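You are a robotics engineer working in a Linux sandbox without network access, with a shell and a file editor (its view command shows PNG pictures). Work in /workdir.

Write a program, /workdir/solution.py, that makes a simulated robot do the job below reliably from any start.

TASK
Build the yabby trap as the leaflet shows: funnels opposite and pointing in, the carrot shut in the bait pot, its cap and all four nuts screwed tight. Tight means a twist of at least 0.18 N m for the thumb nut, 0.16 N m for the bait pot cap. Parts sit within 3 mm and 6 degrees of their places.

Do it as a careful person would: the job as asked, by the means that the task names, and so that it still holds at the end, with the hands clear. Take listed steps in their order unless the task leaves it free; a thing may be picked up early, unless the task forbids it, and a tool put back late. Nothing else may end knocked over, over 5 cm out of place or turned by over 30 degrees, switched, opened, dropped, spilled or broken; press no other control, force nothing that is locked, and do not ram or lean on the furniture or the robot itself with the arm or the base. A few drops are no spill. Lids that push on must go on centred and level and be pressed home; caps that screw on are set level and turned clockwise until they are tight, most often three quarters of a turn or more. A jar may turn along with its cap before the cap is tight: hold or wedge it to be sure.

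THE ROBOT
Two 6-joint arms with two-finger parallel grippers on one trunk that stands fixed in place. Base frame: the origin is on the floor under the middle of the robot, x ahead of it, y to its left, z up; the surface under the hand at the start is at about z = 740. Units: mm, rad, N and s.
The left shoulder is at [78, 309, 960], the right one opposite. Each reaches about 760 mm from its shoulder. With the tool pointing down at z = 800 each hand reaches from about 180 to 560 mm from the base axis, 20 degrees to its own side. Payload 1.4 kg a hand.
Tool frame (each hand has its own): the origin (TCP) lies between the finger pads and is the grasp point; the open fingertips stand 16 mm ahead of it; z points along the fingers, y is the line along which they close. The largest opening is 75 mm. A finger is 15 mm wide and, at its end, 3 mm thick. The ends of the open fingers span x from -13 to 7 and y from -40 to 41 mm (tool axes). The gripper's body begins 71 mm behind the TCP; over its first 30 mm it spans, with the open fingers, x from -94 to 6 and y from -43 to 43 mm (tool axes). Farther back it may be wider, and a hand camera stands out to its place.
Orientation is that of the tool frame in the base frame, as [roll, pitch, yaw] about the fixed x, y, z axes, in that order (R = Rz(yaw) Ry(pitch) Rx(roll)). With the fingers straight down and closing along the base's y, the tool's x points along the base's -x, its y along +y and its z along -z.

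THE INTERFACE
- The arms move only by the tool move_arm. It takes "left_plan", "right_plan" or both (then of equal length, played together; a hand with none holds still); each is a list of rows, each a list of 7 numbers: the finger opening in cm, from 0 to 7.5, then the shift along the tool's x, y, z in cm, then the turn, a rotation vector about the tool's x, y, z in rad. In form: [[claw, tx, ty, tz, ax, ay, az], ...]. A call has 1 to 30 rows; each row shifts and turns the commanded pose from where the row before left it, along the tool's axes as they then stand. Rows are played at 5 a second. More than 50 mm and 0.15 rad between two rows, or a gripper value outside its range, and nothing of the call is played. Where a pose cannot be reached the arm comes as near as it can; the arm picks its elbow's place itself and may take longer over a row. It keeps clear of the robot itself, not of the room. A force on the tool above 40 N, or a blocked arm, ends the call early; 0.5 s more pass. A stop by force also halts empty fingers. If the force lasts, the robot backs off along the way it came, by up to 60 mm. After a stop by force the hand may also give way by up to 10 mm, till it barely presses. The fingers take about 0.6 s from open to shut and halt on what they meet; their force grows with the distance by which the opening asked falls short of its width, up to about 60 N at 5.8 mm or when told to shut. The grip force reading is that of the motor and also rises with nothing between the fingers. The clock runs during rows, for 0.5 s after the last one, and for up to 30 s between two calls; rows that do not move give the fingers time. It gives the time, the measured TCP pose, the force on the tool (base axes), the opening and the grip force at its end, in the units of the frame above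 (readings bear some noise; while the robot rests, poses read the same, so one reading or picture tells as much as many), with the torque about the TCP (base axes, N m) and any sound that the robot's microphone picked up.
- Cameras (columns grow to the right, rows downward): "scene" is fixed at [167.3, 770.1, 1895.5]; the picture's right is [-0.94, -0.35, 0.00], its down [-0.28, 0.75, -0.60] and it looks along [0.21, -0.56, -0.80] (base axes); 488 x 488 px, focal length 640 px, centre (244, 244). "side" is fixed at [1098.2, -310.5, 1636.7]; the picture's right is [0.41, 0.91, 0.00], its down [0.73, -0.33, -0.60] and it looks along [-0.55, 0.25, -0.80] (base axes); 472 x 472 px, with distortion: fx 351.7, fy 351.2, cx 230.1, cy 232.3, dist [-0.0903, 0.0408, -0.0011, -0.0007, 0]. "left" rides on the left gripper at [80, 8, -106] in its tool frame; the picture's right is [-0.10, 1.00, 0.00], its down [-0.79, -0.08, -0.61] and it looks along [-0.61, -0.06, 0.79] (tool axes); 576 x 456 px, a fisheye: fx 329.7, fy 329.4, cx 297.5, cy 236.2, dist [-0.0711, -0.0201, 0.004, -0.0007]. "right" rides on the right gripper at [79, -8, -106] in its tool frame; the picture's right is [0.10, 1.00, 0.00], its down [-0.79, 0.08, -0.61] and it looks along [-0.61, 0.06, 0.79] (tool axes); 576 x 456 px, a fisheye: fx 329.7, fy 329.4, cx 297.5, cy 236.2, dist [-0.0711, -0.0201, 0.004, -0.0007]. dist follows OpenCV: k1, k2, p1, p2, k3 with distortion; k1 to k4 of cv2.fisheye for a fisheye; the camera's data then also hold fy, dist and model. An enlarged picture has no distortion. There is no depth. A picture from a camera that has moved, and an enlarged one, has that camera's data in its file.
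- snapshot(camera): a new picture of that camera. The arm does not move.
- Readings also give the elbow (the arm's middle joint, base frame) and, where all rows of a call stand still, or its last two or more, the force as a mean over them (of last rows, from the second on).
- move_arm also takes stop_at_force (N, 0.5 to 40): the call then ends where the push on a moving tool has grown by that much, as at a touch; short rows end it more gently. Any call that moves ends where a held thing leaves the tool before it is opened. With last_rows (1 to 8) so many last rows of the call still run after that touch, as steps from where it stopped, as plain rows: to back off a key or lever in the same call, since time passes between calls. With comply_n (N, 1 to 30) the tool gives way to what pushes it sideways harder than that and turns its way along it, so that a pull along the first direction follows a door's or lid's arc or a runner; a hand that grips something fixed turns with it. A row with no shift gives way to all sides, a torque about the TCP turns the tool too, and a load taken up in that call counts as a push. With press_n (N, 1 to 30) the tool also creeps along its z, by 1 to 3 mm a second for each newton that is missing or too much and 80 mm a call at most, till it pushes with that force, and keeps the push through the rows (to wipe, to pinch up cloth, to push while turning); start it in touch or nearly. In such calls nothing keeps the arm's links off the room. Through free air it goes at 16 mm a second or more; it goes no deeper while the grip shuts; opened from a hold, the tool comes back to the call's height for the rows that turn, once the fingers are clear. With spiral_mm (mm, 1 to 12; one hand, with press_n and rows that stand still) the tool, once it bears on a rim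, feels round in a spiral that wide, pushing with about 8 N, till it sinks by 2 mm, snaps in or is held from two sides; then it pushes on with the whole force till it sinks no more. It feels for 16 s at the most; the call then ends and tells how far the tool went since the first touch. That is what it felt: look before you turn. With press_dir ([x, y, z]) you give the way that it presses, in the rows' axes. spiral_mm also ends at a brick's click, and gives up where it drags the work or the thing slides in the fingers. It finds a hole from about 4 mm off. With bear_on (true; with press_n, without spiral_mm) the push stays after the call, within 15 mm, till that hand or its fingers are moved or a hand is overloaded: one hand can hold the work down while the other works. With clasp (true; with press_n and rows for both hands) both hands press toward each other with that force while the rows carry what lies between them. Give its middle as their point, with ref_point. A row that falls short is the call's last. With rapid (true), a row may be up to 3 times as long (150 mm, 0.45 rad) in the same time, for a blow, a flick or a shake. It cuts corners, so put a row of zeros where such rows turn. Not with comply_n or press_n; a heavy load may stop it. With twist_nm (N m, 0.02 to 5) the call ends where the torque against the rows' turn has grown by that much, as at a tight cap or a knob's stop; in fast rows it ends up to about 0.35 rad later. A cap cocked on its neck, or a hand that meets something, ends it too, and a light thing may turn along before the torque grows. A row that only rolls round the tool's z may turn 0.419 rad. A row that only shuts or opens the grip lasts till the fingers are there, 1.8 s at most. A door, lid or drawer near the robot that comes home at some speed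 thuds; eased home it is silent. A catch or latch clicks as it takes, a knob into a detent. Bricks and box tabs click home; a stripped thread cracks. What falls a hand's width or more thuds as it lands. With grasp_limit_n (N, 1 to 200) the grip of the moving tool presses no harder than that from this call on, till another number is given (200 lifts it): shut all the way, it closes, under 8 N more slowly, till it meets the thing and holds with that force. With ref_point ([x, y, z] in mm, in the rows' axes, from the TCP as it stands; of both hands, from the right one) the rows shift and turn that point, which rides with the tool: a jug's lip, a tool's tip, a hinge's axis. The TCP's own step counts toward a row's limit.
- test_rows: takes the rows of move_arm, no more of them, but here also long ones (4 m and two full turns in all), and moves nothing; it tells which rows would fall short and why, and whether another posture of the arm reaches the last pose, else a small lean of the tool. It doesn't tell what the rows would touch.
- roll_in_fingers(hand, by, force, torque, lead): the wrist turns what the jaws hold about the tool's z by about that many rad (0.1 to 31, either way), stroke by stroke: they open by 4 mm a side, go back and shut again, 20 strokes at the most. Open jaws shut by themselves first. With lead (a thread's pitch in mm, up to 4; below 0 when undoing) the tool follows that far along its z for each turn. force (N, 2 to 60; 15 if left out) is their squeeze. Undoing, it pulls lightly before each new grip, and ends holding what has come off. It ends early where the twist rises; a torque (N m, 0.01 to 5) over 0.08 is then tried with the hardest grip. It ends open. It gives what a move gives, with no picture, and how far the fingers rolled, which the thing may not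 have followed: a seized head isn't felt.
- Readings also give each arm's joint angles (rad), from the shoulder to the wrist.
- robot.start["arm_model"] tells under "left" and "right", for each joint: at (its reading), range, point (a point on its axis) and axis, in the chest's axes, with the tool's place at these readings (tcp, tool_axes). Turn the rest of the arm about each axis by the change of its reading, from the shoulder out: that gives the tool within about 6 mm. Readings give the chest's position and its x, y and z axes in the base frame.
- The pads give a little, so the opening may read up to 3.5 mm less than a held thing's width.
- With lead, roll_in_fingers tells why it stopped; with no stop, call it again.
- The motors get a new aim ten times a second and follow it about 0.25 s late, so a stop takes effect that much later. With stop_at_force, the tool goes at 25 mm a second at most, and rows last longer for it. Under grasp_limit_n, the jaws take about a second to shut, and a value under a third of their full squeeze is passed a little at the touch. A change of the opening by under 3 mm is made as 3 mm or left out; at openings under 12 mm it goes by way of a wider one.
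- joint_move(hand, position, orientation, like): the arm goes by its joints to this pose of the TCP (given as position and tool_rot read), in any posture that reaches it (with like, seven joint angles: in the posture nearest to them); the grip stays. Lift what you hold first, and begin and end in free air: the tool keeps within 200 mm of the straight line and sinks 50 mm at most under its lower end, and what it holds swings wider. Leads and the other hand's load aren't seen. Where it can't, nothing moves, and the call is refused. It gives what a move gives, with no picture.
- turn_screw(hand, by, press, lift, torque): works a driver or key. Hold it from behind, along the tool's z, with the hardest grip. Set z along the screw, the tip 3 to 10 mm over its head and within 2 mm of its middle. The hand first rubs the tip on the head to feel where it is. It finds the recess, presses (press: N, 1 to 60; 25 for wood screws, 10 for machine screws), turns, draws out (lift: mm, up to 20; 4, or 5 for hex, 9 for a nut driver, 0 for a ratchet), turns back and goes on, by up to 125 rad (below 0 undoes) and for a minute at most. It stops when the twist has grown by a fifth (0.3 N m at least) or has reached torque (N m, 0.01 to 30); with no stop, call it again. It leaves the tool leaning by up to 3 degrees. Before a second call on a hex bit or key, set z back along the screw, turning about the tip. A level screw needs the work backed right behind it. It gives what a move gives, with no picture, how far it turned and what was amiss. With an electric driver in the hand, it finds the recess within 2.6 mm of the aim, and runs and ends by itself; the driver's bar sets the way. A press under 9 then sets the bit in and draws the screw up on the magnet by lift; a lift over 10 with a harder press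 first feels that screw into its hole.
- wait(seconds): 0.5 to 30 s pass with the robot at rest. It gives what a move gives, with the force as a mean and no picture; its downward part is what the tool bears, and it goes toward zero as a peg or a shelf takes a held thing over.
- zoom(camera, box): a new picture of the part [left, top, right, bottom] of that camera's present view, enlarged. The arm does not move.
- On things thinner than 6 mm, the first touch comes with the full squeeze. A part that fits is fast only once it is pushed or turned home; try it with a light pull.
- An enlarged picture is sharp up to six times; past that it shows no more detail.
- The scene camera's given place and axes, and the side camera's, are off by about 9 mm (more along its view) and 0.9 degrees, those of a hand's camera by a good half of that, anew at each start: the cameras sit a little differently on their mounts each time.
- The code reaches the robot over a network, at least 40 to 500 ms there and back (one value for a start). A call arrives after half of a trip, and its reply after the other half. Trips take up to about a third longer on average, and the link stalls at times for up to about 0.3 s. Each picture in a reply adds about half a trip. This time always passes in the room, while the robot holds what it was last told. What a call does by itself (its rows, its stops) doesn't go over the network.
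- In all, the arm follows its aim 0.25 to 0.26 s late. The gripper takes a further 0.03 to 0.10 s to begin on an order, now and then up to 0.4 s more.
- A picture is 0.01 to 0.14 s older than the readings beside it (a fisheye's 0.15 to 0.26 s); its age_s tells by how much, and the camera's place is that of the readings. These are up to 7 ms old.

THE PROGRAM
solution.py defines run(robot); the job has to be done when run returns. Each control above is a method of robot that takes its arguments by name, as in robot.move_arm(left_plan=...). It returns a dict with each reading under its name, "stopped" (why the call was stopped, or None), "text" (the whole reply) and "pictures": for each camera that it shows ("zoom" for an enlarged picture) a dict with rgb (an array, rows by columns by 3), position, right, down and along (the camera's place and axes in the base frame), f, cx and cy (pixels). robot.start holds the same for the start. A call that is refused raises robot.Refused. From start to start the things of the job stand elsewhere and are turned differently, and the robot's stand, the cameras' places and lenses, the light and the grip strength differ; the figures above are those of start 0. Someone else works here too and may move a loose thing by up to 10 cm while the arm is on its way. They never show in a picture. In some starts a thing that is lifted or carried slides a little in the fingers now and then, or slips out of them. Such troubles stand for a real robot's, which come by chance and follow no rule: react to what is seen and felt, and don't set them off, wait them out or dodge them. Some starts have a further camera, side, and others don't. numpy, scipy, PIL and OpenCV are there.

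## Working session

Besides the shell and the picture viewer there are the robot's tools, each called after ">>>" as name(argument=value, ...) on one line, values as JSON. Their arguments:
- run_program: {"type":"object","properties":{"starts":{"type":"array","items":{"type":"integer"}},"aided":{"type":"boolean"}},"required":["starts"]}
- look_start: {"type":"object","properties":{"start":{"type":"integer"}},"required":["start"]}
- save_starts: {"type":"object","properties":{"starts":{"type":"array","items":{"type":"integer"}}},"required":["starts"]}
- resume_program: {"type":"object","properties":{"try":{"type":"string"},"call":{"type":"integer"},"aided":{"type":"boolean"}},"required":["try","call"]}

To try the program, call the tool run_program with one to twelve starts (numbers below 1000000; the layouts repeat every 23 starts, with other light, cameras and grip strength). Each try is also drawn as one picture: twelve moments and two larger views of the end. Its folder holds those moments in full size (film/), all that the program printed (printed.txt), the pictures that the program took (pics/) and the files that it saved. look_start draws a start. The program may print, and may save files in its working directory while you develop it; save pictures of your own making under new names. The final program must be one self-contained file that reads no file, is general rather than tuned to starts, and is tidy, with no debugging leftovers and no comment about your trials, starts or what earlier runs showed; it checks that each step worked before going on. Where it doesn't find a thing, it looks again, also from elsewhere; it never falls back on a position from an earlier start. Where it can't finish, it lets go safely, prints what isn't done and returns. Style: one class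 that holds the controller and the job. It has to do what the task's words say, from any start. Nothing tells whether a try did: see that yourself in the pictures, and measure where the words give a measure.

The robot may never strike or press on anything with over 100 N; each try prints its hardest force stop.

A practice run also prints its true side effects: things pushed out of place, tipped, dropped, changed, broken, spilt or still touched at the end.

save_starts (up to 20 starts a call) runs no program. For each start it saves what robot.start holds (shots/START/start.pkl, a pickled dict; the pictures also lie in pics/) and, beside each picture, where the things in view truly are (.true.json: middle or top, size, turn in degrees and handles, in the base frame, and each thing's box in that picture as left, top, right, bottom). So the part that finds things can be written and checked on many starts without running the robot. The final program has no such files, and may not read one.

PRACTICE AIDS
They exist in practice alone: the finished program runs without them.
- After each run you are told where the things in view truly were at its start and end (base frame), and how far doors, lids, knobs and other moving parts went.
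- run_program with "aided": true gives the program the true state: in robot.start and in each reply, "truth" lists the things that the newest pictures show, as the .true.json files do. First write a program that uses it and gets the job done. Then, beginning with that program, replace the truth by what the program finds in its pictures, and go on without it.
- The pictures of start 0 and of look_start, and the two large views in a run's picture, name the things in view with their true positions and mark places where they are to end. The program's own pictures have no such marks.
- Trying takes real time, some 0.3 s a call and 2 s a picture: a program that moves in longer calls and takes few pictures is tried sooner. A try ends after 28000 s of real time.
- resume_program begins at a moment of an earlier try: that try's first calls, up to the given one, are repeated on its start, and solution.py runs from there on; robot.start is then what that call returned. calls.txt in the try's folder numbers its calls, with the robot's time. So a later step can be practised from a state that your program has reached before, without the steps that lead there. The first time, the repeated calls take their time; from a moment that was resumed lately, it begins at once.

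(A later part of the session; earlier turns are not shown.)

```bash
cd /workdir; cat src/d_find.py src/e_handle.py
```

```text
    # -------------------------------------------------------------- finding the parts

    def missing(self, kind=None):
        return [part for part in self.parts if not part.known and kind in (None, part.kind)]

    def suppose(self, camera, part, x, y, yaw):
        """Believes a part to stand on the table, on the line of sight on which a camera has its mark."""
        sign = MARKS[part.kind]
        self.rebase(part, None, on_table(x, y, yaw), sign.sigmas)
        pose = self.relation(self.cameras[camera], part)[0]
        sight = inverse(pose)[:3, 3] - [0, 0, sign.height]
        across = np.linalg.svd(sight[None])[2][1:] @ adjoint(shift(z=-sign.height))[3:]
        self.learn(self.cameras[camera], part, pose, across.T @ across / sign.doubt ** 2)

    def is_new(self, picture, part, place):
        """Whether a part at a place would be in plain view, and not be one of those known."""
        camera, mark_point = picture["camera"], carry(place, [(0, 0, MARKS[part.kind].height)])
        eye = self.pose(self.cameras[camera])
        points = carry(inverse(eye), np.vstack([mark_point, carry(place, part.shape.edges[:, 0])]))
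        scenery = self.scenery(camera, part, eye)
        shown = in_picture(picture, points) & ~hidden(points, scenery.solids, scenery.balls)
        return (shown[0] and shown.mean() > 0.6 and min(out_from(hand, place) for hand in SIDE) < 830 - 80 * (part.kind != "rim")
                and room_between(self.solids(), np.c_[mark_point, 0]) > 11
                and all(length(self.pose(other)[:2, 3] - place[:2, 3]) > 30 for other in self.parts
                        if other.known and other.kind == part.kind))

    def confirm(self, camera, part, x, y, yaw):
        """Tests a guess in an enlarged picture; a part that fits is known from then on."""
        hint, trials = part.local, []
        self.suppose(camera, part, x, y, yaw)
        picture = self.close_up(camera, self.outline(part), 3 * MARKS[part.kind].doubt + 8)
        for turn in MARKS[part.kind].yaws:
            self.suppose(camera, part, x, y, yaw + turn)
            fit = self.match(picture, part)
            if fit is not None:
                trials.append((fit.match - 0.006 * fit.surprise ** 2, turn, fit))
        merit, turn, fit = max(trials, default=(0, 0, None), key=lambda trial: trial[:2])
        if merit < MARKS[part.kind].least:
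            part.local = hint
            return False
        self.suppose(camera, part, x, y, yaw + turn)
        self.learn(self.cameras[camera], part, fit.seen, fit.information)
        part.known = True
        return True

    def fill_rack(self):
        """Believes the walls to stand in the rack, the mesh walls first and the funnels facing away from them."""
        for wall, slot in zip([part for part in self.parts if "wall" in part.kind], RACK_SLOTS):
            self.rebase(wall, self.rack, slot, [0.015, 0.002, 0.006, 2, 1, 0.7])
            wall.known, wall.home = True, slot

    def look(self, camera):
        """Takes a picture, gets the camera's bearings from the base, and tries what may be a missing part."""
        picture = self.picture(camera)
        if self.base.known:
            self.measure(picture, self.base, 0.55)
        for kind in MARKS:
            eye, rates = self.relation(None, self.cameras[camera])
            sure = np.trace(rates[:3] @ self.covariance @ rates[:3].T) < 0.016 ** 2
            if not self.missing(kind) or not (sure or kind == "base"):
                continue
            failures = 0
            for guess in guesses(picture, eye, kind):
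                if self.missing(kind) and failures < 4 and self.is_new(picture, self.missing(kind)[0], on_table(*guess)):
                    failures += not self.confirm(camera, self.missing(kind)[0], *guess)
            if kind == "rack" and self.rack.known:
                self.fill_rack()
        if sure and self.table_depth is None:
            self.views.append((dict(picture, features={}), eye))

    def look_out(self, hand, bearing, pitch):
        """Looks over the table from high up, at a bearing from the shoulder that counts outward."""
        side = SIDE[hand]
        pose = shift(60, 300 * side) @ spin(2, bearing * side) @ shift(130 + 280 * pitch, 0, 990 + 200 * pitch)
        if self.arms[hand].load is None:
            self.arms[hand].claw = 75.0
            if self.travel(hand, pose @ spin(1, -pitch) @ DOWN):
                self.look(hand)

    def look_from_outside(self):
        for camera in sorted(set(self.cameras) - set(SIDE)):
            self.look(camera)

    def search(self, kind=None):
        """Looks, from one place after another, until no part (of a kind) is missing."""
        for camera in sorted(self.cameras, key=lambda camera: camera in SIDE):
            if self.missing(kind):
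                self.look(camera)
        for round_ in range(16):
            if not self.missing(kind):
                return
            hint = self.missing(kind)[0].local
            hands = sorted((hand for hand in SIDE if self.arms[hand].load is None), key=lambda hand: out_from(hand, hint))
            if round_ % 4 == 3 or not hands:
                self.look_from_outside()
            elif round_ % 4 < 2 and hint[2, 3]:
                hand = hands[0] if round_ < 8 else hands[-1]
                tools = self.viewpoints(hand, hint[:3, 3], (270, 420))[0]
                self.arms[hand].claw = 75.0
                if any(self.travel(hand, tool) for tool in tools[:4]):
                    self.look(hand)
            else:
                for hand in hands:
                    self.look_out(hand, self.random.uniform(-0.8, 1.2), self.random.uniform(0.2, 0.6))
        if self.missing(kind):
            raise Setback(f"the {self.missing(kind)[0].kind} is nowhere to be seen")

    def recheck(self):
        """Looks again for the loose parts that the fixed cameras show to have gone from their places."""
        pictures = [self.picture(camera) for camera in sorted(set(self.cameras) - set(SIDE))]
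        for part in self.parts:
            if part.known and part.parent is None and part is not self.rack:
                fits = [(self.match(picture, part), picture["camera"]) for picture in pictures]
                fits = [(fit.match, camera) for fit, camera in fits if fit is not None]
                if fits and max(fits)[0] < 0.5 and not any(self.see(camera, part) for _, camera in fits):
                    print(f"Setback: {self.lose(part, 'has been moved')}.")
        self.search()

    def calibrate(self, hand):
        """Looks at the base from postures that differ widely, to learn the errors of an arm."""
        joints = self.viewpoints(hand, carry(self.pose(self.base), [(0, 0, 40)])[0], (250, 450))[1]
        visited = [self.true_joints(hand)]
        for _ in range(2 if len(joints) else 0):
            visited.append(joints[np.argmax(length(joints[:, None] - visited).min(1))])
            if self.travel(hand, self.stand(hand) @ links(hand, visited[-1])[6] @ self.arms[hand].tool.local):
                self.look(hand)

    def survey(self):
        """Finds the parts and the table's edge, and calibrates the arms and cameras on the way."""
        for hand, arm in self.arms.items():
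            self.measure(dict(self.lenses[hand], camera=hand), arm.tool)
            self.look_out(hand, 0.0, 0.4)
            self.look_out(hand, 0.7, 0.4)
        self.look_from_outside()
        self.search("base")
        for hand in SIDE:
            self.look_out(hand, -0.7, 0.25)
            self.calibrate(hand)
            self.look_out(hand, 0.3, 0.3)
        self.search()
        self.table_depth = table_depth(self.views, np.vstack([self.outline(part) for part in self.parts]))
        self.views = []

    # -------------------------------------------------------------- taking and leaving parts

    def rest(self, hand):
        return self.travel(hand, shift(255, 390 * SIDE[hand], 1010) @ spin(1, -0.15) @ DOWN)

    def make_way(self, hand, tools):
        """Sends the other arm to rest if it stands near the hand's coming poses."""
        other = OTHER[hand]
        coming = self.balls(hand, self.reach(hand, np.array(tools))[0], rough_hand_balls(hand, 75))
        standing = self.balls(other, self.true_joints(other), rough_hand_balls(other, 75))
        if self.arms[other].load is None and room_to_balls(standing, coming).min() < 50:
            self.rest(other)

    def go(self, hand, goal, *then):
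        """Travels to a pose, with the other arm out of the way."""
        self.make_way(hand, [goal, *then])
        if not (self.travel(hand, goal) or self.rest(OTHER[hand]) and self.travel(hand, goal)):
            raise Setback(f"the {hand} arm found no way")

    def ease(self, hand, tools):
        """How comfortable the worst of a series of tool poses (first axis) is; negative if out of reach."""
        return np.minimum(self.reach(hand, tools)[1].min(0), 0.45)

    @staticmethod
    def stages(hold, tool):
        """The tool's poses for taking a part: near it, nearer, on it and lifted."""
        return np.array([tool @ shift(z=-BACK_OFF), tool @ shift(z=-BACK_OFF / 2), tool, shift(z=hold.lift) @ tool])

    def choose_grasp(self, part, hold, goals, rise, costs=0.0, hands=SIDE):
        """The best hand, grasp and goal for taking a part to one of some goals, or None."""
        taking = self.stages(hold, self.pose(part) @ hold.grasps)
        placing = np.array([goals, shift(z=rise) @ goals])[:, :, None] @ hold.grasps
        choices = []
        for hand in hands:
            (at_part, part_ease), (at_goal, goal_ease) = self.reach(hand, taking), self.reach(hand, placing)
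            part_ease, goal_ease = part_ease.min(0).clip(0, 0.45), goal_ease.min(0).clip(0, 0.45)
            cost = (hold.costs + np.reshape(costs, (-1, 1)) + 0.05 / (part_ease + 0.03) + 0.1 / (goal_ease + 0.03)
                    + 0.1 * np.abs(at_part[2, :, 5]) + 0.1 * np.abs(at_goal[0, :, :, 5]))
            good = (part_ease > 0.02) & (goal_ease > 0.06) & (cost.argsort(0).argsort(0) < 4)
            room, found = self.room_check(hand, [part], hold.opening, grasping=True), 0
            for goal, grasp in np.argwhere(good)[np.argsort(cost[good])]:
                rooms = room(np.vstack([at_part[:, grasp], at_goal[:, goal, grasp]]))
                if rooms.min() > 1:
                    choices.append(SimpleNamespace(hand=hand, hold=hold, grasp=hold.grasps[grasp], goal=goals[goal],
                                                   cost=cost[goal, grasp] + 3 / rooms[:4].min() + 3 / rooms[4:].min()))
                    found += 1
                if found == 24:
                    break
        return min(choices, default=None, key=lambda choice: choice.cost)

    def settle(self, hand, goal, within=1.2, tries=2):
        """Slides to a pose until the pads stand there."""
        for _ in range(tries):
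            self.slide(hand, goal)
            if length(carry(self.tool(hand), PAD) - carry(goal, PAD))[0] < within:
                break

    def see(self, hand, part):
        """Measures a part in a close picture of it."""
        return self.measure(self.close_up(hand, self.outline(part)), part)

    def view(self, hand, bodies, target, distances, keep_clear=()):
        """Takes a hand's camera to where it learns most about bodies, clear of some poses of the other hand."""
        other = OTHER[hand]
        tools, joints = self.viewpoints(hand, target, distances)
        for tool in keep_clear:
            coming = self.balls(other, self.reach(other, tool)[0], rough_hand_balls(other, 40))
            good = room_to_balls(coming, self.balls(hand, joints, rough_hand_balls(hand, 75))) > 25
            tools, joints = tools[good], joints[good]
        few = self.random.permutation(len(tools))[:45]
        merit = [sum(self.insight(hand, tools[k], body) for body in bodies)
                 - length((joints[k] - self.true_joints(hand)) * LEVERS) / 400 for k in few]
        self.arms[hand].claw = 75.0
        return any(self.travel(hand, tools[k]) for k in few[np.argsort(merit)[::-1][:4]])

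    def take(self, part, choice):
        """Closes a hand on a part, after a look from near it and another from between the fingers."""
        hand, hold, grasp = choice.hand, choice.hold, choice.grasp
        arm = self.arms[hand]
        arm.claw, arm.hold = hold.opening, hold
        self.go(hand, *self.stages(hold, self.pose(part) @ grasp))
        for _ in range(3):
            if not self.see(hand, part):
                raise self.lose(part, "is not where it was")
            off = twist(inverse(self.tool(hand)) @ self.pose(part) @ grasp)
            if length(off[3:] / [3, 2, 3]) < 1:
                break
            self.settle(hand, self.pose(part) @ grasp, 2)
        self.grip(hand, 0.0, grasp_limit_n=hold.squeeze)
        if abs(arm.gap - hold.width) > min(4, 0.6 * hold.width):
            raise self.lose(part, "was missed by the fingers")
        off = twist(inverse(self.tool(hand)) @ self.pose(part) @ grasp) * [0, 1, 0, 1, 0, 1]
        local = motion(off) @ inverse(grasp)
        self.rebase(part, arm.tool, local, [0.012, 0.025, 0.012, 1.2, 0.5, 1.2], inverse(local) @ shift(*PAD[0]))
        arm.load = part

    def pick(self, part, choice):
        self.take(part, choice)
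        self.slide(choice.hand, shift(z=choice.hold.lift) @ self.tool(choice.hand))

    def holder(self, part):
        return next((hand for hand, arm in self.arms.items() if arm.load is part), None)

    def holding_at(self, hand, pose):
        """The tool's pose that puts its load at a pose."""
        return pose @ inverse(self.arms[hand].load.local)

    def release(self, hand):
        """Stops pressing, opens the fingers and backs off."""
        arm = self.arms[hand]
        self.slide(hand, self.tool(hand), free=False, rest=0)
        arm.load = None
        self.grip(hand, arm.hold.opening, grasp_limit_n=200)
        arm.claw = min(arm.claw, arm.gap + 1)
        self.slide(hand, self.tool(hand) @ shift(z=-BACK_OFF), step=18, rest=0)

    def leave_on_table(self, hand, doubt):
        """Lets go of a load that stands on the table, and measures it there."""
        part = self.arms[hand].load
        pose, turn = self.pose(part), 1e-4 if part.kind in ROUND else doubt / 100
        self.rebase(part, None, on_table(*pose[:2, 3], heading(pose)), [1e-4, 1e-4, turn, doubt, doubt, 0.05])
        self.release(hand)
        if not self.see(hand, part):
            raise self.lose(part, "is not where it was left")

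    def put_down(self, hand, spot):
        """Sets the load gently on a spot of the table."""
        part = self.arms[hand].load
        self.go(hand, self.holding_at(hand, shift(z=self.arms[hand].hold.lift) @ spot), self.holding_at(hand, spot))
        self.track(self.picture(hand), part, SLIDE, inverse(part.local) @ shift(*PAD[0]))
        self.slide(hand, self.holding_at(hand, shift(z=4) @ spot), step=8)
        path = self.reach(hand, self.holding_at(hand, shift(z=[2, 0]) @ spot))[0]
        self.follow(hand, path, free=False, push=self.giving(hand, path, (0, 0, -1 - part.shape.weight), PAD[0]))
        self.leave_on_table(hand, 3)

    def free_spots(self, part, keep_clear):
        """Good spots for a part on the table, off the poses that the base or the rim will pass, and their costs."""
        pose, balls = self.pose(part), part.shape.balls[::len(part.shape.balls) // 120 + 1]
        spots = on_table(*np.mgrid[0:700:20, -660:661:20].reshape(2, -1), heading(pose))
        spots = spots[self.table_depth[cell_of(carry(spots, balls[:, :3]))].min(1) > (0 if part.kind == "rim" else 45)]
        out = np.min([out_from(hand, spots) for hand in SIDE], 0)
        balls = carry_balls(spots, balls)
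        room = room_between(self.solids([part]) + [(way @ SQUARE[0], SQUARE[1]) for way in keep_clear], balls, 90.0)
        costs = (length(spots[:, :2, 3] - pose[:2, 3]) / 300 + np.maximum(np.abs(out - 310) - 70, 0) / 80
                 + ((90 - room) / 45) ** 2)
        best = [k for k in np.argsort(costs) if room[k] > (20 if part.kind == "rim" else 40)][:60:3]
        return spots[best], costs[best]

    def put_away(self, hand):
        """Sets the load down on a free spot that suits the way it is held."""
        spots, costs = self.free_spots(self.arms[hand].load, self.pose(self.base)[None])
        spots = spots[:, None] @ spin(2, ALL_ROUND)
        joints, margin = self.reach(hand, self.holding_at(hand, spots))
        costs = costs[:, None] - 5 * margin.clip(None, 0.45) + 99 * (self.room_check(hand, grasping=True)(joints) < -20)
        self.put_down(hand, spots[np.unravel_index(costs.argmin(), costs.shape)])

    def set_aside(self, part, keep_clear):
        """Moves a part to a free spot within easy reach; tells whether there is a way to do so."""
        spots, costs = self.free_spots(part, keep_clear)
        yaws = np.arange(-2, 3) * (0.15 if part.kind == "rim" else 0.4)
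        goals = (spots[:, None] @ spin(2, yaws)).reshape(-1, 4, 4)
        hold = HOLDS[part.kind]
        choice = self.choose_grasp(part, hold, goals, hold.lift, np.repeat(costs, len(yaws))) if len(goals) else None
        if choice is not None:
            self.pick(part, choice)
            self.put_down(choice.hand, choice.goal)
        return choice is not None

    def plan_haul(self, part, goals, costs):
        """The best way for the base or the rim to one of some goals, and the parts that have to go first."""
        others = [other for other in self.parts if other is not part and other.parent in (None, self.rack)]
        balls = [carry_balls(self.pose(other), other.shape.balls[other.shape.balls[:, 2] < 25]) for other in others]
        start, best = self.pose(part), (np.inf, None, None)
        for k, bend in itertools.product(np.argsort(costs), (0.0, 0.25, 0.45)):
            if costs[k] > best[0]:
                break
            way = goals[k][:2, 3] - start[:2, 3]
            corner = shift(*way * [bend, -bend]) @ between(start, goals[k], 2)[0]
            poses = np.vstack([[start], between(start, corner, 10), between(corner, goals[k], 10)])
            cost, blockers = costs[k] + bend, []
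            for other, filling in zip(others, balls):
                room = room_between([SQUARE], carry_balls(inverse(poses), filling), 60.0)
                touched = room.min() < min(12, room[0] - 2) or room[-1] < 12
                if other.kind in HOLDS and other.parent is None and other is not self.base:
                    blocks = touched or other.kind != "rim" and room[-1] < 55
                    blockers += [other] * bool(blocks)
                    cost += blocks * (3 if other.kind == "rim" else 0.5)
                else:
                    cost += np.inf if touched else 3 / max(room[4:].min(), 3)
            if cost < best[0]:
                best = cost, poses, blockers
        if best[1] is None:
            raise Setback(f"there is no way to draw the {part.kind} nearer")
        return best[1:]

    def haul(self, part, hold, goals, costs):
        """Clears a way and draws the base or the rim over the table to one of some goals."""
        for _ in self.parts:
            self.recheck()
            poses, blockers = self.plan_haul(part, goals, costs)
            if not any(self.set_aside(blocker, poses) for blocker in blockers):
                break
        choice = self.choose_grasp(part, hold, poses[-1:], 0)
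        if blockers or choice is None:
            raise Setback(f"the {part.kind} cannot be drawn nearer")
        hand, friction = choice.hand, 2.0
        self.make_way(hand, poses @ choice.grasp)
        self.take(part, choice)
        for goal in self.holding_at(hand, np.vstack([poses[2::2], poses[-1:], poses[-1:]])):
            goal[2, 3] = self.tool(hand)[2, 3] + np.clip(goal[2, 3] - self.tool(hand)[2, 3], -3, 3)
            way = (goal - self.tool(hand))[:3, 3] * [1, 1, 0]
            if length(way) > 5:
                path = self.reach(hand, between(self.tool(hand), goal, 4))[0]
                way /= length(way)
                if self.follow(hand, path, rest=0, free=False, push=self.giving(hand, path, friction * way, PAD[0])):
                    break
                friction = np.clip(friction + 0.12 * (goal - self.tool(hand))[:3, 3] @ way, 0, 14)
        self.leave_on_table(hand, 8)

    def choose_hand_over(self, part, goals, rise):
        """How to pick a wall so that the other hand, which gets it turned round, can take it to one of some goals."""
        give, take, choices = HOLDS["give wall"], HOLDS["take wall"], []
        for giver, way in itertools.product(SIDE, (0, 1)):
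            at_part = self.ease(giver, self.stages(give, self.pose(part) @ give.grasps[way]))
            at_goal = self.ease(OTHER[giver], np.array([goals, shift(z=rise) @ goals]) @ take.grasps[1 - way])
            choices.append(SimpleNamespace(hand=giver, hold=give, grasp=give.grasps[way], goal=goals[at_goal.argmax()],
                                           cost=-min(at_part, at_goal.max())))
        return min((choice for choice in choices if choice.cost < -0.03), default=None, key=lambda choice: choice.cost)

    def hand_over(self, giver):
        """Passes a wall from hand to hand over the trap."""
        part, take, taker = self.arms[giver].load, HOLDS["take wall"], OTHER[giver]
        station = shift(200, 30 * SIDE[giver], TABLE + ROD_TOP + 25) @ spin(2, -1.31 * SIDE[giver])
        self.go(giver, station @ HOLDS["give wall"].grasps[0])
        if self.view(taker, [part], self.outline(part).mean(0), (200, 300)):
            self.track(self.picture(taker), part, SLIDE, inverse(part.local) @ shift(*PAD[0]))
        far_end = int(inverse(part.local)[0, 3] < 0)
        self.take(part, SimpleNamespace(hand=taker, hold=take, grasp=take.grasps[far_end]))
        self.release(giver)
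```

```bash
cd /workdir; cat src/f_fit.py src/g_job.py
```

```text
    # -------------------------------------------------------------- fitting parts

    def misses(self, part, goal):
        """How far the leading points of a part are from their places at a goal."""
        return carry(self.pose(part), part.shape.leading) - carry(goal, part.shape.leading)

    def seat_at(self, part, height):
        """The pose of a part over its seat, at a height above the table."""
        return self.pose(self.base) @ shift(z=height - part.seat[2, 3]) @ part.seat

    def light_push(self, hand, point):
        """The force that lets a point of the tool sink clearly when nothing bears it."""
        turning = self.giving(hand, self.arms[hand].joints, (0, 0, 1), point)
        return np.clip(11 / (turning ** 2 @ STIFFNESS), 2, 5)

    def wiggle(self, hand, goal, radius, swing=0.0, harder=0.0):
        """Circles the load about a pose while pressing it straight down; gives its misses."""
        part, time = self.arms[hand].load, np.linspace(0, 1, 29)[1:] if radius else np.ones(1)
        size = np.minimum(1, np.minimum(4 * time, 3 * (1 - time)))
        across, along = size * np.cos(6 * PI * time), size * np.sin(6 * PI * time)
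        sunk = min(self.misses(part, goal)[:, 2].mean(), 0)
        poses = shift(radius * across, radius * along, sunk) @ goal @ spin(2, swing * size * np.sin(10 * PI * time))
        path, point = self.reach(hand, self.holding_at(hand, poses))[0], part.local[:3, 3]
        forces = (self.light_push(hand, point) + harder) * np.c_[-along / 4, across / 4, -np.ones(len(time))]
        self.follow(hand, path, free=False, push=self.giving(hand, path, forces, point))
        return self.misses(part, goal)

    def aim_at(self, hand, goal, cameras):
        """Measures the load and what is built round its goal; tells whether the load was seen."""
        part = self.arms[hand].load
        leading = carry(goal, part.shape.leading)
        around = leading[:, None] + np.array(list(itertools.product((-20, 20), repeat=3)))
        guides = [post for post in self.parts if post.kind == "post" and post.done and "wall" in part.kind
                  and length(leading[:, :2] - self.pose(post)[:2, 3]).min() < 20]
        seen = False
        for camera in cameras:
            picture = self.picture(camera)
            self.track(picture, self.base, NUDGE)
            if seen:
                self.measure(picture, part)
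            else:
                seen = self.track(picture, part, SLIDE, inverse(part.local) @ shift(*PAD[0]))
            for points in around:
                picture = self.close_up(camera, points)
                for body in (self.base, *guides):
                    self.measure(picture, body)
                seen = self.measure(picture, part) or seen
        return seen

    def lower(self, hand, goal):
        """Lets a load that has found its way sink to its goal, in short steps so that it cannot bind hard."""
        part = self.arms[hand].load
        for _ in range(10):
            above = self.misses(part, goal)[:, 2].mean()
            step = shift(z=max(above - 25, 0)) @ goal
            path = self.reach(hand, self.holding_at(hand, between(shift(z=above) @ goal, step, 3)))[0]
            self.follow(hand, path, free=False, push=self.giving(hand, path, (0, 0, -1.5), part.local[:3, 3]))
            if above < 25:
                break
            if self.misses(part, step)[:, 2].mean() > 5:
                self.wiggle(hand, step, 1.5)

    def insert(self, hand):
        """Feels the load into its seat on the base."""
        part, cameras = self.arms[hand].load, [hand]
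        contact, home = SEATS[part.kind].contact, part.seat[2, 3]
        span, entered = length(part.shape.leading).max(), -min(4.5, 0.6 * (contact - home))
        above, *below = self.holding_at(hand, np.array([self.seat_at(part, z) for z in (contact + 25, contact, home)]))
        self.go(hand, above, *below)
        if span and self.view(OTHER[hand], (part, self.base), self.seat_at(part, contact)[:3, 3], (200, 450), below):
            cameras.insert(0, OTHER[hand])
        self.aim_at(hand, self.seat_at(part, contact + 12), cameras[:1])
        for _ in range(4):
            self.settle(hand, self.holding_at(hand, self.seat_at(part, contact + 11)), 3)
            self.aim_at(hand, self.seat_at(part, contact), cameras)
            goal = self.seat_at(part, contact)
            self.slide(hand, self.holding_at(hand, shift(z=-2) @ goal), step=4, free=False)
            if part.kind == "cap":
                self.wiggle(hand, goal, 1.5)
                return
            for radius in (0, 2, 3.5, 5):
                miss = self.wiggle(hand, goal, radius, 0.7 * radius / span if span else 0)
                if miss[:, 2].max() < entered:
                    break
            if len(cameras) > 1:
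                self.aim_at(hand, goal, cameras[:1])
                miss = self.misses(part, self.seat_at(part, contact))
            if miss[:, 2].max() < entered and length(miss[:, :2]).max() < 6:
                break
            self.slide(hand, shift(z=12 - miss[:, 2].min()) @ self.tool(hand), step=8, rest=0, free=False)
        else:
            raise Setback(f"the {part.kind} did not go in")
        if part.kind == "carrot":
            self.settle(hand, self.holding_at(hand, self.seat_at(part, home)), 3)
            return
        self.grip(hand, 0.0, grasp_limit_n=14)
        self.lower(hand, self.seat_at(part, home))
        for radius in (0, 1.5, 3):
            miss = self.wiggle(hand, self.seat_at(part, home), radius, 0 if span else 0.02 * radius, 2.0)
            if miss[:, 2].max() < 2.5:
                return

    def leave_in_seat(self, hand):
        """Believes the load to sit in its seat; the cap stays in the fingers to be turned."""
        part = self.arms[hand].load
        turn = 0.03 if part.kind == "post" else 0.004
        self.rebase(part, self.base, part.seat, [0.004, 0.004, turn, 0.5, 0.5, 3])
        self.loosen(self.base, NUDGE)
        if part.kind == "cap":
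            self.arms[hand].load = None
        else:
            self.release(hand)

    def turn(self, hand, axis, grasp, yaws, sink=0.0, step=0.12, **options):
        """Turns the tool about an upright axis from one yaw to another while it sinks."""
        parts = np.linspace(0, 1, int(abs(yaws[1] - yaws[0]) / step) + 2)[1:]
        poses = axis @ shift(z=-sink * parts) @ spin(2, yaws[0] + (yaws[1] - yaws[0]) * parts) @ grasp
        return self.follow(hand, self.reach(hand, poses)[0], free=False, **options)

    def sweep(self, hand, axis, grasp):
        """The first and last yaw of the longest clockwise turn that a hand can make about an upright axis."""
        yaws = np.arange(PI, -3 * PI, -0.05)
        good = np.r_[False, self.reach(hand, axis @ spin(2, yaws) @ grasp)[1] > 0.12, False]
        runs = np.flatnonzero(np.diff(good)).reshape(-1, 2) - [0, 1]
        return max(yaws[runs], default=np.zeros(2), key=lambda ends: ends[0] - ends[1])

    def stands_twist(self, hand):
        """Twists the gripped part clockwise by the wrist's spring; tells whether it stays put under that."""
        arm = self.arms[hand]
        self.grip(hand, 0.0, grasp_limit_n=200)
        for _ in range(12):
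            aim, before = arm.aim.copy(), arm.joints[5]
            aim[5] = before - SIDE[hand] * (TIGHT / STIFFNESS[5] + FRICTION_LAG[5])
            if abs(aim[5]) > HIGHEST[5]:
                break
            self.play(hand, [aim] * 2)
            if abs(arm.joints[5] - before) < 0.008:
                return True
        return False

    def screw(self, part, hand=None):
        """Turns a part on its thread, stroke by stroke, until it is tight; the hand that is named has it gripped."""
        thread, hold = THREADS[part.kind], HOLDS[part.kind]
        grasp, gripped = thread.grasp, hand is not None
        sweeps = {side: self.sweep(side, self.pose(part), grasp) for side in SIDE}
        hand = hand or max(SIDE, key=lambda side: np.ptp(sweeps[side]) - out_from(side, self.pose(part)) / 300)
        arm, (first, last) = self.arms[hand], sweeps[hand]
        if first - last < 1:
            raise Setback(f"the {part.kind} is out of reach for turning")
        if not gripped:
            arm.claw, arm.hold = hold.opening, hold
            self.go(hand, self.pose(part) @ shift(z=22) @ spin(2, first) @ grasp, self.pose(part) @ spin(2, last) @ grasp)
        for _ in range(24):
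            if not gripped:
                self.get_in_step(hand)
                picture = self.picture(hand)
                self.track(picture, self.base, NUDGE)
                if not self.measure(picture, part):
                    raise self.lose(part, "is not on its thread")
                self.settle(hand, self.pose(part) @ spin(2, first) @ grasp, 2.5)
            self.grip(hand, 0.0, grasp_limit_n=25)
            if abs(arm.gap - hold.width) > 4:
                raise Setback(f"the fingers missed the {part.kind}")
            held, wrist = inverse(self.pose(part)) @ self.tool(hand), arm.joints[5]
            yaw = first + wrap(heading(held @ DOWN) - first)
            off = carry(inverse(grasp) @ spin(2, -yaw) @ held, PAD)[0] - PAD[0]
            stopped = self.turn(hand, self.pose(part), grasp @ shift(off[0], 0, off[2]), (yaw, last),
                                thread.pitch * (yaw - last) / 2 / PI + 1.5, twist_nm=0.2)
            tight = stopped and self.stands_twist(hand)
            part.local = part.local @ shift(z=-thread.pitch * abs(arm.joints[5] - wrist) / 2 / PI)
            self.loosen(part, [0, 0, 0, 0, 0, 0.3 * thread.pitch])
            if tight:
                self.release(hand)
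                return
            yaw = last + wrap(heading(inverse(self.pose(part)) @ self.tool(hand) @ DOWN) - last - 2) + 2
            self.grip(hand, hold.opening)
            self.turn(hand, self.pose(part) @ shift(z=3), grasp, (yaw, first), step=0.25, rapid=True)
            gripped = False
        raise Setback(f"the {part.kind} does not get tight")

    def height_over_seat(self, part):
        """Measures how far the worst of a part's leading points stands over its place; None if it is not seen."""
        home = self.seat_at(part, THREADS[part.kind].home if part.kind in THREADS else part.seat[2, 3])
        middle = self.outline(part).mean(0)
        hands = sorted(SIDE, key=lambda hand: length(self.tool(hand)[:3, 3] - middle), reverse="wall" in part.kind)
        for attempt, hand in enumerate(hands * 2):
            if attempt < 2 or self.view(hand, (part, self.base), middle, (170, 350)):
                picture = self.picture(hand)
                if self.track(picture, self.base, NUDGE) and self.measure(picture, part):
                    return (inverse(self.pose(self.base)) @ self.pose(part))[2, 3] - (home[2, 3] - self.pose(self.base)[2, 3])
        return None

    # -------------------------------------------------------------- the steps of the leaflet

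    def site_costs(self, sites, spare):
        """How badly poses of the base suit the work; infinite where they leave less than some mm to spare."""
        corners, funnels = sites[:, None] @ CORNERS, SEATS["funnel wall"]
        walls = shift(z=funnels.rise) @ sites[:, None] @ funnels.places[:, 0]
        slack = np.min([UPRIGHT_REACH - np.min([out_from(hand, corners) for hand in SIDE], 0).max(1),
                        corners[..., 0, 3].min(1) - 178,
                        100 * self.reach("left", walls[:, :1] @ WALL_HOLD.grasps)[1].max(1) - 12,
                        100 * self.reach("right", walls[:, 1:] @ HOLDS["take wall"].grasps)[1].max(1) - 8], 0)
        overhang = np.maximum(-self.table_depth[cell_of(corners[..., :3, 3])].min(1), 0)
        return np.where((slack >= spare) & (overhang < 70 - spare), 12 / (slack.clip(0) + 2) + overhang / 25, np.inf)

    def place_base(self):
        """Draws the base to where an upright hand can turn every thread and the walls can be put in."""
        x, y, yaw = np.mgrid[300:331:5, -78:79:6, -0.2:0.21:0.04].reshape(3, -1)
        sites = on_table(x, y, yaw)
        for _ in range(3):
            if np.isfinite(self.site_costs(self.pose(self.base)[None], 0)[0]):
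                return
            costs = self.site_costs(sites, 6) + np.abs(yaw)
            self.haul(self.base, HOLDS["base"], sites[np.isfinite(costs)], costs[np.isfinite(costs)])
        raise Setback("the base does not stay where it is needed")

    def draw_rim_nearer(self, rim):
        pose = self.pose(rim)
        x, y = np.mgrid[-260:-39:20, -100:101:20].reshape(2, -1)
        goals = shift(x, y) @ pose
        out = np.min([out_from(hand, goals) for hand in SIDE], 0)
        costs = np.hypot(x, 2 * y) / 200 + np.maximum(out - 560, 0) / 25
        costs += np.maximum(-self.table_depth[cell_of((goals[:, None] @ CORNERS)[..., :3, 3])].min(1), 0) / 10
        self.haul(rim, HOLDS["wire"], goals, costs)

    def fetch(self, kind):
        """Picks a part of a kind and gives it a free seat, such that the others can follow."""
        seating = SEATS[kind]
        parts = [part for part in self.parts if part.kind == kind]
        places = [place for place in seating.places
                  if not any(part.done and length(part.seat[:3, 3] - place[0, :3, 3]) < 20 for part in parts)]
        parts = [part for part in parts if not part.done]
        hold = HOLDS["upright cap" if kind == "cap" else kind]
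        for _ in range(3):
            self.recheck()
            base = self.pose(self.base)
            choices = [[self.choose_grasp(part, hold, base @ place, seating.rise) for place in places] for part in parts]
            costs = np.array([[choice.cost if choice else 99 for choice in row] for row in choices])
            row, column = min(zip(*linear_sum_assignment(costs)), key=lambda pair: costs[pair])
            part, choice = parts[row], choices[row][column]
            if choice is None and "wall" in kind:
                choice = self.choose_hand_over(part, base @ places[column], seating.rise)
            if choice is not None:
                break
            if kind == "rim":
                self.draw_rim_nearer(part)
            elif "wall" in kind or not self.set_aside(part, base[None]):
                raise Setback(f"the {kind} is out of reach")
        else:
            raise Setback(f"the {kind} cannot be brought to its seat")
        self.pick(part, choice)
        part.seat = inverse(base) @ choice.goal
        if kind == "cap":
            grasp = THREADS[kind].grasp
            part.seat = part.seat @ spin(2, self.sweep(choice.hand, choice.goal, grasp)[0]) @ grasp @ inverse(choice.grasp)
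        return part

    def mount(self, kind):
        """Brings one more part of a kind home, or goes on with one that is under way."""
        under_way = [part for part in self.parts if part.kind == kind and part.seat is not None and not part.done]
        part = under_way[0] if under_way else self.fetch(kind)
        hand = self.holder(part)
        if hand and self.arms[hand].hold is HOLDS["give wall"]:
            self.hand_over(hand)
            hand = OTHER[hand]
        if hand:
            self.insert(hand)
            self.leave_in_seat(hand)
        if kind in THREADS:
            self.screw(part, hand if kind == "cap" else None)
        if kind != "carrot":
            height = self.height_over_seat(part)
            if height is None:
                raise self.lose(part, "is not seen in its seat")
            if height > 3.5:
                raise Setback(f"the {kind} stands {height:.0f} mm too high")
        part.done = True

    def recover(self):
        """After a setback, frees the hands and looks for what is lost."""
        for hand, arm in self.arms.items():
            if arm.load is None:
                if arm.claw == 0:
                    self.grip(hand, arm.hold.opening, grasp_limit_n=200)
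                away = self.tool(hand) @ shift(z=-BACK_OFF)
                if self.room_check(hand)(self.true_joints(hand)) < 20 and self.reach(hand, away)[1] > 0:
                    self.slide(hand, away)
            elif arm.load.seat is not None and length(self.misses(arm.load, self.seat_at(arm.load, 0))[:, :2]).max() < 40:
                clear = self.seat_at(arm.load, SEATS[arm.load.kind].contact + 25)
                self.grip(hand, 0.0, grasp_limit_n=arm.hold.squeeze)
                self.slide(hand, shift(z=max(-self.misses(arm.load, clear)[:, 2].mean(), 0)) @ self.tool(hand))
        self.search()
        for hand, arm in self.arms.items():
            if arm.load is not None and arm.load.seat is None:
                self.put_away(hand)

    def persist(self, step, *arguments):
        """Takes a step, and takes it again after setbacks."""
        for attempt in range(6):
            try:
                if attempt:
                    self.recover()
                return step(*arguments)
            except Setback as setback:
                last = setback
                print(f"Setback: {setback}.")
        raise last

    def withdraw(self):
        """Leaves what the hands hold on the table and takes them out of the way."""
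        for hand, arm in self.arms.items():
            try:
                if arm.load is not None:
                    self.put_away(hand)
                self.rest(hand)
            except Setback as setback:
                print(f"The {hand} hand is not clear: {setback}.")

    def build(self):
        try:
            self.persist(self.survey)
            self.persist(self.place_base)
            for kind in SEATS:
                while any(part.kind == kind and not part.done for part in self.parts):
                    self.persist(self.mount, kind)
            print("The trap is built.")
        except Setback as setback:
            left = [part.kind for part in self.parts if part.kind in SEATS and not part.done]
            print(f"Stopped because {setback}. Not done: {', '.join(left)}.")
        self.withdraw()


def run(robot):
    TrapBuilder(robot).build()
```

```bash
cd /workdir; cat tools/dev.py tools/ed.py tools/build.sh tools/mockall.sh; cat tools/mock0.py; cat tools/t8.py
```

```text
"""development wrapper: logging, overlays, truth"""
import sys,os,pickle,time,copy,functools,traceback
import trap
from trap import *
np.set_printoptions(precision=1,suppress=True,linewidth=220)
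KIND={'yabby trap base':'base','corner post':'post','mesh wall':'mesh wall','funnel wall':'funnel wall','carrot chunk':'carrot','top rim':'rim','thumb nut':'nut','bait pot cap':'cap'}
def overlay(picture,fit,s=1):
    im=np.ascontiguousarray(picture['rgb']).copy()
    if s!=1: im=cv2.resize(im,None,fx=s,fy=s,interpolation=cv2.INTER_CUBIC)
    if fit is not None:
        for u,a in zip(fit.pixels,fit.agrees):
            cv2.circle(im,(int((u[0]+.5)*s*8-4),int((u[1]+.5)*s*8-4)),10,(0,255,0) if a>.4 else (255,0,255),-1,cv2.LINE_AA,3)
    return im
_fit=trap.fit_edges
LAST={}
def logged_fit(picture,model,expected,spread,scenery):
    t=time.process_time(); fit=_fit(picture,model,expected,spread,scenery); LAST.update(fit=fit,expected=expected,spread=spread,scenery=scenery,t=time.process_time()-t); return fit
trap.fit_edges=logged_fit
LOG=[None]
def brief(v):
    if isinstance(v,Body): return v.kind+'@%d,%d'%tuple(ME[0].pose(v)[:2,3])
    if isinstance(v,np.ndarray):
        if v.shape==(4,4): return 'P(%.0f %.0f %.0f y%.0f t%.0f)'%(*v[:3,3],np.degrees(heading(v)),np.degrees(np.arccos(min(1,abs(v[2,2])))))
        return str(v.ravel()) if v.size<=12 else 'A%s'%(v.shape,)
    if isinstance(v,SimpleNamespace):
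        if hasattr(v,'grasp'): return 'choice(%s tilt %.0f at %s goal %s cost %.2f)'%(v.hand,np.degrees(np.arccos(-v.grasp[2,2])),v.grasp[:3,3],brief(getattr(v,'goal',None)),getattr(v,'cost',0))
        return 'ns'
    if isinstance(v,(list,tuple)): return '['+' '.join(map(brief,v))+']'
    if isinstance(v,float): return '%.2f'%v
    if callable(v): return v.__name__
    return str(v)
ME=[None]
class Dev(TrapBuilder):
    nfit=0; ncall=0; dump=True; depth=0; saving=True; check=True
    def __init__(s,robot):
        ME[0]=s; super().__init__(robot)
    def log(s,*a):
        if LOG[0] is None: LOG[0]=open('log.txt','w',buffering=1)
        print('%4d %4.0f'%(s.ncall,s.reply['time']),' '*s.depth,*a,file=LOG[0])
    def call(s,control,**k):
        s.ncall+=1; r=super().call(control,**k)
        if r: s.log('STOPPED',control,r)
        extra=[l for l in s.reply['text'].split('\n') if l and not l.startswith(('left','right','chest','time'))]
        if extra: s.log('TEXT',*extra)
        return r
    def picture(s,camera,box=None):
        s.ncall+=1; p=super().picture(camera,box); p['n']=s.ncall; return p
    def match(s,picture,body):
        fit=super().match(picture,body); s.nfit+=1
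        txt='none' if fit is None else 'match %.2f n %d surprise %.1f stout %.1f move %s'%(fit.match,fit.points,fit.surprise,fit.stout,twist(inverse(LAST['expected'])@fit.pose)*[57.3,57.3,57.3,1,1,1])
        s.log('fit %d %s %s %s%s'%(s.nfit,picture['camera'],body.kind,txt,' LOW' if fit is not None and (fit.match<.45 or fit.surprise>6) else ''))
        if s.dump:
            os.makedirs('fits',exist_ok=True); h=picture['camera']; n=picture.get('n',0)
            if not os.path.exists('fits/p%d%s.pkl'%(n,h)):
                pic={k:v for k,v in picture.items() if k not in('features','rgb')}; pic['jpg']=cv2.imencode('.jpg',np.ascontiguousarray(picture['rgb']),[1,93,cv2.IMWRITE_JPEG_SAMPLING_FACTOR,cv2.IMWRITE_JPEG_SAMPLING_FACTOR_444])[1]
                pickle.dump(pic,open('fits/p%d%s.pkl'%(n,h),'wb'))
            pickle.dump(dict(pic='p%d%s'%(n,h),kind=body.kind,camera=s.pose(s.cameras[h]),world=s.pose(body),**LAST),open('fits/%d.pkl'%s.nfit,'wb'))
        return fit
    def show(s,h,tag=''):
        a=s.arms[h]; r=s.reply
        s.log(tag,h[0],'tcp',s.tool(h)[:3,3],'lag',np.round((a.aim-a.joints)*1000).astype(int),'F',r[h+'_force'],'T',r[h+'_ft_torque'],'gap',r[h+'_finger_gap'],r[h+'_grip_force'])
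    def follow(s,hand,path,*a,**k):
        r=super().follow(hand,path,*a,**k)
        if not k.get('free',True): s.show(hand,'pushed miss %s'%(links(hand,s.true_joints(hand))[6]-links(hand,np.array(path)[-1])[6])[:3,3])
        return r
    def grip(s,hand,claw,*a,**k):
        r=super().grip(hand,claw,*a,**k); s.show(hand,'grip %.0f'%claw); return r
    def survey(s):
        if s.table_depth is None: super().survey()
    def persist(s,step,*a):
        r=super().persist(step,*a)
        if s.saving: s.save('s%d'%s.ncall)
        return r
    def state(s):
        for h,a in s.arms.items(): s.log(h,'root',twist(shift(-60,-300*SIDE[h],-960)@s.pose(a.root))*[1e3,1e3,1e3,1,1,1],'off',a.errors[0]*1000,'flex',a.errors[2]*1000,'back',a.errors[3]*1000,'sag',a.sag*1000,'tool',twist(a.tool.local)*[1e3,1e3,1e3,1,1,1],'mount',twist(inverse(a.mount)@s.cameras[h].local)*[1e3,1e3,1e3,1,1,1])
    def beliefs(s):
        out=[]
        for p in s.parts:
            e=p.shape.edges[:,:2].reshape(-1,3); c=carry(s.pose(p),[(e.min(0)+e.max(0))/2])[0]
            out.append((p.kind,p.known,c.tolist(),float(np.degrees(heading(s.pose(p))))))
        return out
    def save(s,name='state'):
        d={k:v for k,v in s.__dict__.items() if k not in('robot',)}; d['reply']={k:v for k,v in s.reply.items() if k!='pictures'}
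        d['lenses']={c:{k:v for k,v in p.items() if k!='features'} for c,p in s.lenses.items()}; d['beliefs_']=s.beliefs()
        pickle.dump(d,open(name+'.pkl','wb')); s.log('SAVED',name); s.state()
    @classmethod
    def load(cls,robot,path):
        s=cls.__new__(cls); s.__dict__.update(pickle.load(open(path,'rb'))); s.robot=robot; ME[0]=s; s.depth=0
        for b in s.bodies: b.shape=SHAPES.get(b.kind)
        return s
def wrap_method(name):
    def method(s,*a,**k):
        s.log('>',name,*map(brief,a),*['%s=%s'%(n,brief(v)) for n,v in k.items()]); s.depth+=1; t=time.process_time()
        try: r=getattr(super(Dev,s),name)(*a,**k)
        except Setback as e:
            s.depth-=1; s.log('<',name,'SETBACK',e); raise
        s.depth-=1; t=time.process_time()-t
        if r is not None or t>3: s.log('<',name,brief(r),'cpu %.0f'%t if t>3 else '')
        return r
    method.__name__=name; setattr(Dev,name,method)
for name in 'look look_out search confirm calibrate rest go view take release put_down set_aside plan_haul haul hand_over wiggle aim_at lower insert stands_twist screw height_over_seat place_base draw_rim_nearer fetch mount recover put_away recheck lose'.split():
    if hasattr(TrapBuilder,name): wrap_method(name)
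def load_fit(run,n):
    d=pickle.load(open(f'{run}/fits/{n}.pkl','rb'))
    if isinstance(d['pic'],str): d['pic']=pickle.load(open(f"{run}/fits/{d['pic']}.pkl",'rb'))
    d['pic']['rgb']=cv2.imdecode(d['pic']['jpg'],1); return d
def edit(path,*pairs):
    p='/workdir/src/'+path if '/' not in path else path; s=open(p).read()
    for a,b in zip(pairs[::2],pairs[1::2]):
        assert s.count(a)==1,(path,s.count(a),a)
        s=s.replace(a,b)
    open(p,'w').write(s)
#!/bin/bash
cd /workdir/src; cat [a-z]_*.py > /workdir/tools/trap.tmp && mv /workdir/tools/trap.tmp /workdir/tools/trap.py
#!/bin/bash
cd /workdir; tools/build.sh; export OMP_NUM_THREADS=1 OPENBLAS_NUM_THREADS=1
python3 tools/mock0.py 0 1 2 3 4 5 6 7 8 9 10 > /tmp/ma.txt 2>&1 &  python3 tools/mock0.py 11 12 13 14 15 16 17 18 19 20 21 22 > /tmp/mb.txt 2>&1; wait
cat /tmp/ma.txt /tmp/mb.txt | uniq | grep -v "hand_over funnel.*P(200 30\|trap is built\|draw_rim" | sed 's/ 740 y/ y/; s/ t0)//; s/set_aside//; s/ -> P(/>/; s/calls.*//' | tr -s ' \n' ' ' | sed 's/LAYOUT/\n/g'
"""kinematic stand-in: runs the job's planning on the layouts"""
import sys,pickle,json; sys.path.insert(0,'/workdir/tools')
from dev import *
def truth_of(n):
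    T=[]
    for c in ('scene','side','left','right'):
        try:
            for t in json.load(open(f'/workdir/shots/{n}/pics/000_{c}.true.json'))['things']:
                if not any(u['name']==t['name'] and u['centre']==t['centre'] for u in T): T.append(t)
        except FileNotFoundError: pass
    return T
class Mock:
    class Refused(Exception): pass
    def __init__(s,n):
        s.n=n; s.start=pickle.load(open(f'/workdir/shots/{n}/start.pkl','rb'))
        s.start['truth']=truth_of(n); s.r=dict(s.start); s.P={}; s.strokes=0
        for h in SIDE:
            r,p,y=s.r[h+'_tool_rot']; s.P[h]=shift(*s.r[h+'_position'])@spin(2,y)@spin(1,p)@spin(0,r)
        s.mount={h:inverse(s.P[h])@camera_pose(s.start['pictures'][h]) for h in SIDE}; s.r['text']=''
    def rep(s):
        for h in SIDE:
            a=s.P[h]; s.r[h+'_position']=a[:3,3].tolist(); s.r[h+'_tool_rot']=[math.atan2(a[2,1],a[2,2]),-math.asin(a[2,0]),heading(a)]
        s.r['stopped']=None; return dict(s.r)
    def move_arm(s,left_plan=None,right_plan=None,**k):
        for h,pl in (('left',left_plan),('right',right_plan)):
            for r in pl or []:
                m=3 if k.get('rapid') else 1
                assert length(r[1:4])<5*m and length(r[4:])<.15*m and 0<=r[0]<=7.5,r
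                s.P[h]=s.P[h]@motion(np.r_[r[4:],np.array(r[1:4])*10]); s.r[h+'_finger_gap']=r[0]*10 or ME[0].arms[h].hold.width; s.r['time']+=.2
        s.r['time']+=.5; r=s.rep()
        if 'twist_nm' in k:
            s.strokes+=1
            if s.strokes%3==0: r['stopped']='twist'
        return r
    def joint_move(s,hand,position,orientation,**k):
        s.P[hand]=shift(*position)@spin(2,orientation[2])@spin(1,orientation[1])@spin(0,orientation[0]); return s.rep()
    def wait(s,**k): return s.rep()
    def snapshot(s,camera):
        p=dict(s.start['pictures'].get(camera,s.start['pictures']['scene']))
        if camera in SIDE:
            C=s.P[camera]@s.mount[camera]; p.update(position=C[:3,3],right=C[:3,0],down=C[:3,1],along=C[:3,2])
        return dict(pictures={camera:p})
    def zoom(s,camera,box): return dict(pictures=dict(zoom=s.snapshot(camera)['pictures'][camera]))
trap.FRICTION_LAG[:]=0
class M(Dev):
    dump=False; saving=False; jitter=0
    def measure(s,picture,body,least=.45): return True
    def recheck(s): pass
    def stands_twist(s,hand): return True
    def height_over_seat(s,part): return 0
    def lower(s,hand,goal): s.slide(hand,s.holding_at(hand,goal))
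    def wiggle(s,hand,goal,radius,swing=0,harder=0):
        s.slide(hand,s.holding_at(hand,shift(z=0 if harder or s.arms[hand].load.kind=='cap' else -8)@goal)); return s.misses(s.arms[hand].load,goal)
    def holding(s,hand,joints): return np.zeros(6)
    def follow(s,hand,path,*a,**k):
        if not k.get('free',True) and (s.arms[hand].load is None or s.arms[hand].load.seat is None or s.arms[hand].load.kind=='cap'): k['push']=0
        m=np.minimum(np.array(path)-LOWEST,HIGHEST-np.array(path)).min()
        if m<-.02: s.log('LIMIT %.2f'%m); print('  limit %.2f'%m,[f.name for f in traceback.extract_stack()[-7:-1] if f.name!='method'])
        return super().follow(hand,path,*a,**k)
    def survey(s):
        T=s.robot.start['truth']; w=[t for t in T if t['name']=='mesh wall']; f=[t for t in T if t['name']=='funnel wall']
        yaw=np.radians(w[0]['yaw']); w.sort(key=lambda t:-length(np.subtract(t['centre'],f[0]['centre'])))
        s.rebase(s.rack,None,on_table(*w[0]['centre'][:2],yaw)@shift(0,81),np.ones(6)*1e-3); s.rack.known=True; s.fill_rack()
        for t in T:
            k=KIND.get(t['name'])
            if k is None or 'wall' in k: continue
            p=s.missing(k)[0]; yaw=np.radians(t['yaw']); yaw=wrap(yaw,PI/2) if k=='base' else yaw
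            s.rebase(p,None,on_table(*t['centre'][:2],yaw),np.ones(6)*1e-3); p.known=True
        x,y=CELLS[...,0],CELLS[...,1]
        trap.bare_table=lambda *a:(np.minimum(np.minimum(x-180,800-abs(y)),700-x) if s.robot.n%23!=22 else np.minimum((x+y-183)/1.414,(950-x-y)))>0
        s.table_depth=table_depth([(0,0)]*2,np.vstack([s.outline(p) for p in s.parts]))
for name in ('set_aside','draw_rim_nearer','haul'):
    def f(s,*a,name=name,**k):
        b=brief(a[0]); r=getattr(Dev,name)(s,*a,**k); print('  ',name,b,'->',brief(s.pose(a[0])),r if r is False else ''); return r
    f.__name__=name; setattr(M,name,f)
if __name__=='__main__':
    for n in sys.argv[1:]:
        os.makedirs('/tmp/mock'+n,exist_ok=True); os.chdir('/tmp/mock'+n); LOG[0]=None
        print('LAYOUT',n); t=time.time(); s=M(Mock(int(n)))
        try: s.build()
        except Exception: traceback.print_exc(file=sys.stdout)
        print('  calls',s.ncall,'sim %.0f cpu %.0f'%(s.reply['time'],time.time()-t),flush=True)
import sys,pickle; sys.path.insert(0,'/workdir/tools')
from mock0 import *
from dev import _fit
from mosaic import mosaic
ims=[]
for n in range(23):
    st=pickle.load(open(f'/workdir/shots/{n}/start.pkl','rb')); T=truth_of(n)
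    w=[t for t in T if t['name']=='mesh wall']; f=[t for t in T if t['name']=='funnel wall']
    yaw=np.radians(w[0]['yaw']); w.sort(key=lambda t:-length(np.subtract(t['centre'],f[0]['centre'])))
    rack=on_table(*w[0]['centre'][:2],yaw)@shift(0,81); guess=rack@shift(260,-150)
    p=st['pictures']['scene']; E=inverse(camera_pose(p))@guess
    fit=_fit(p,SHAPES['leaflet'],E,np.diag(np.square([.005,.005,.15,70,70,5])),SimpleNamespace(solids=[],balls=np.zeros((0,4))))
    if fit:
        L=inverse(rack)@camera_pose(p)@fit.pose; print(n,'%.2f n%d s%.1f'%(fit.match,fit.points,fit.surprise),L[:3,3],np.degrees(heading(L)).round())
    ims.append(overlay(p,fit))
mosaic(ims,'/workdir/v/z.png',6,300)
```

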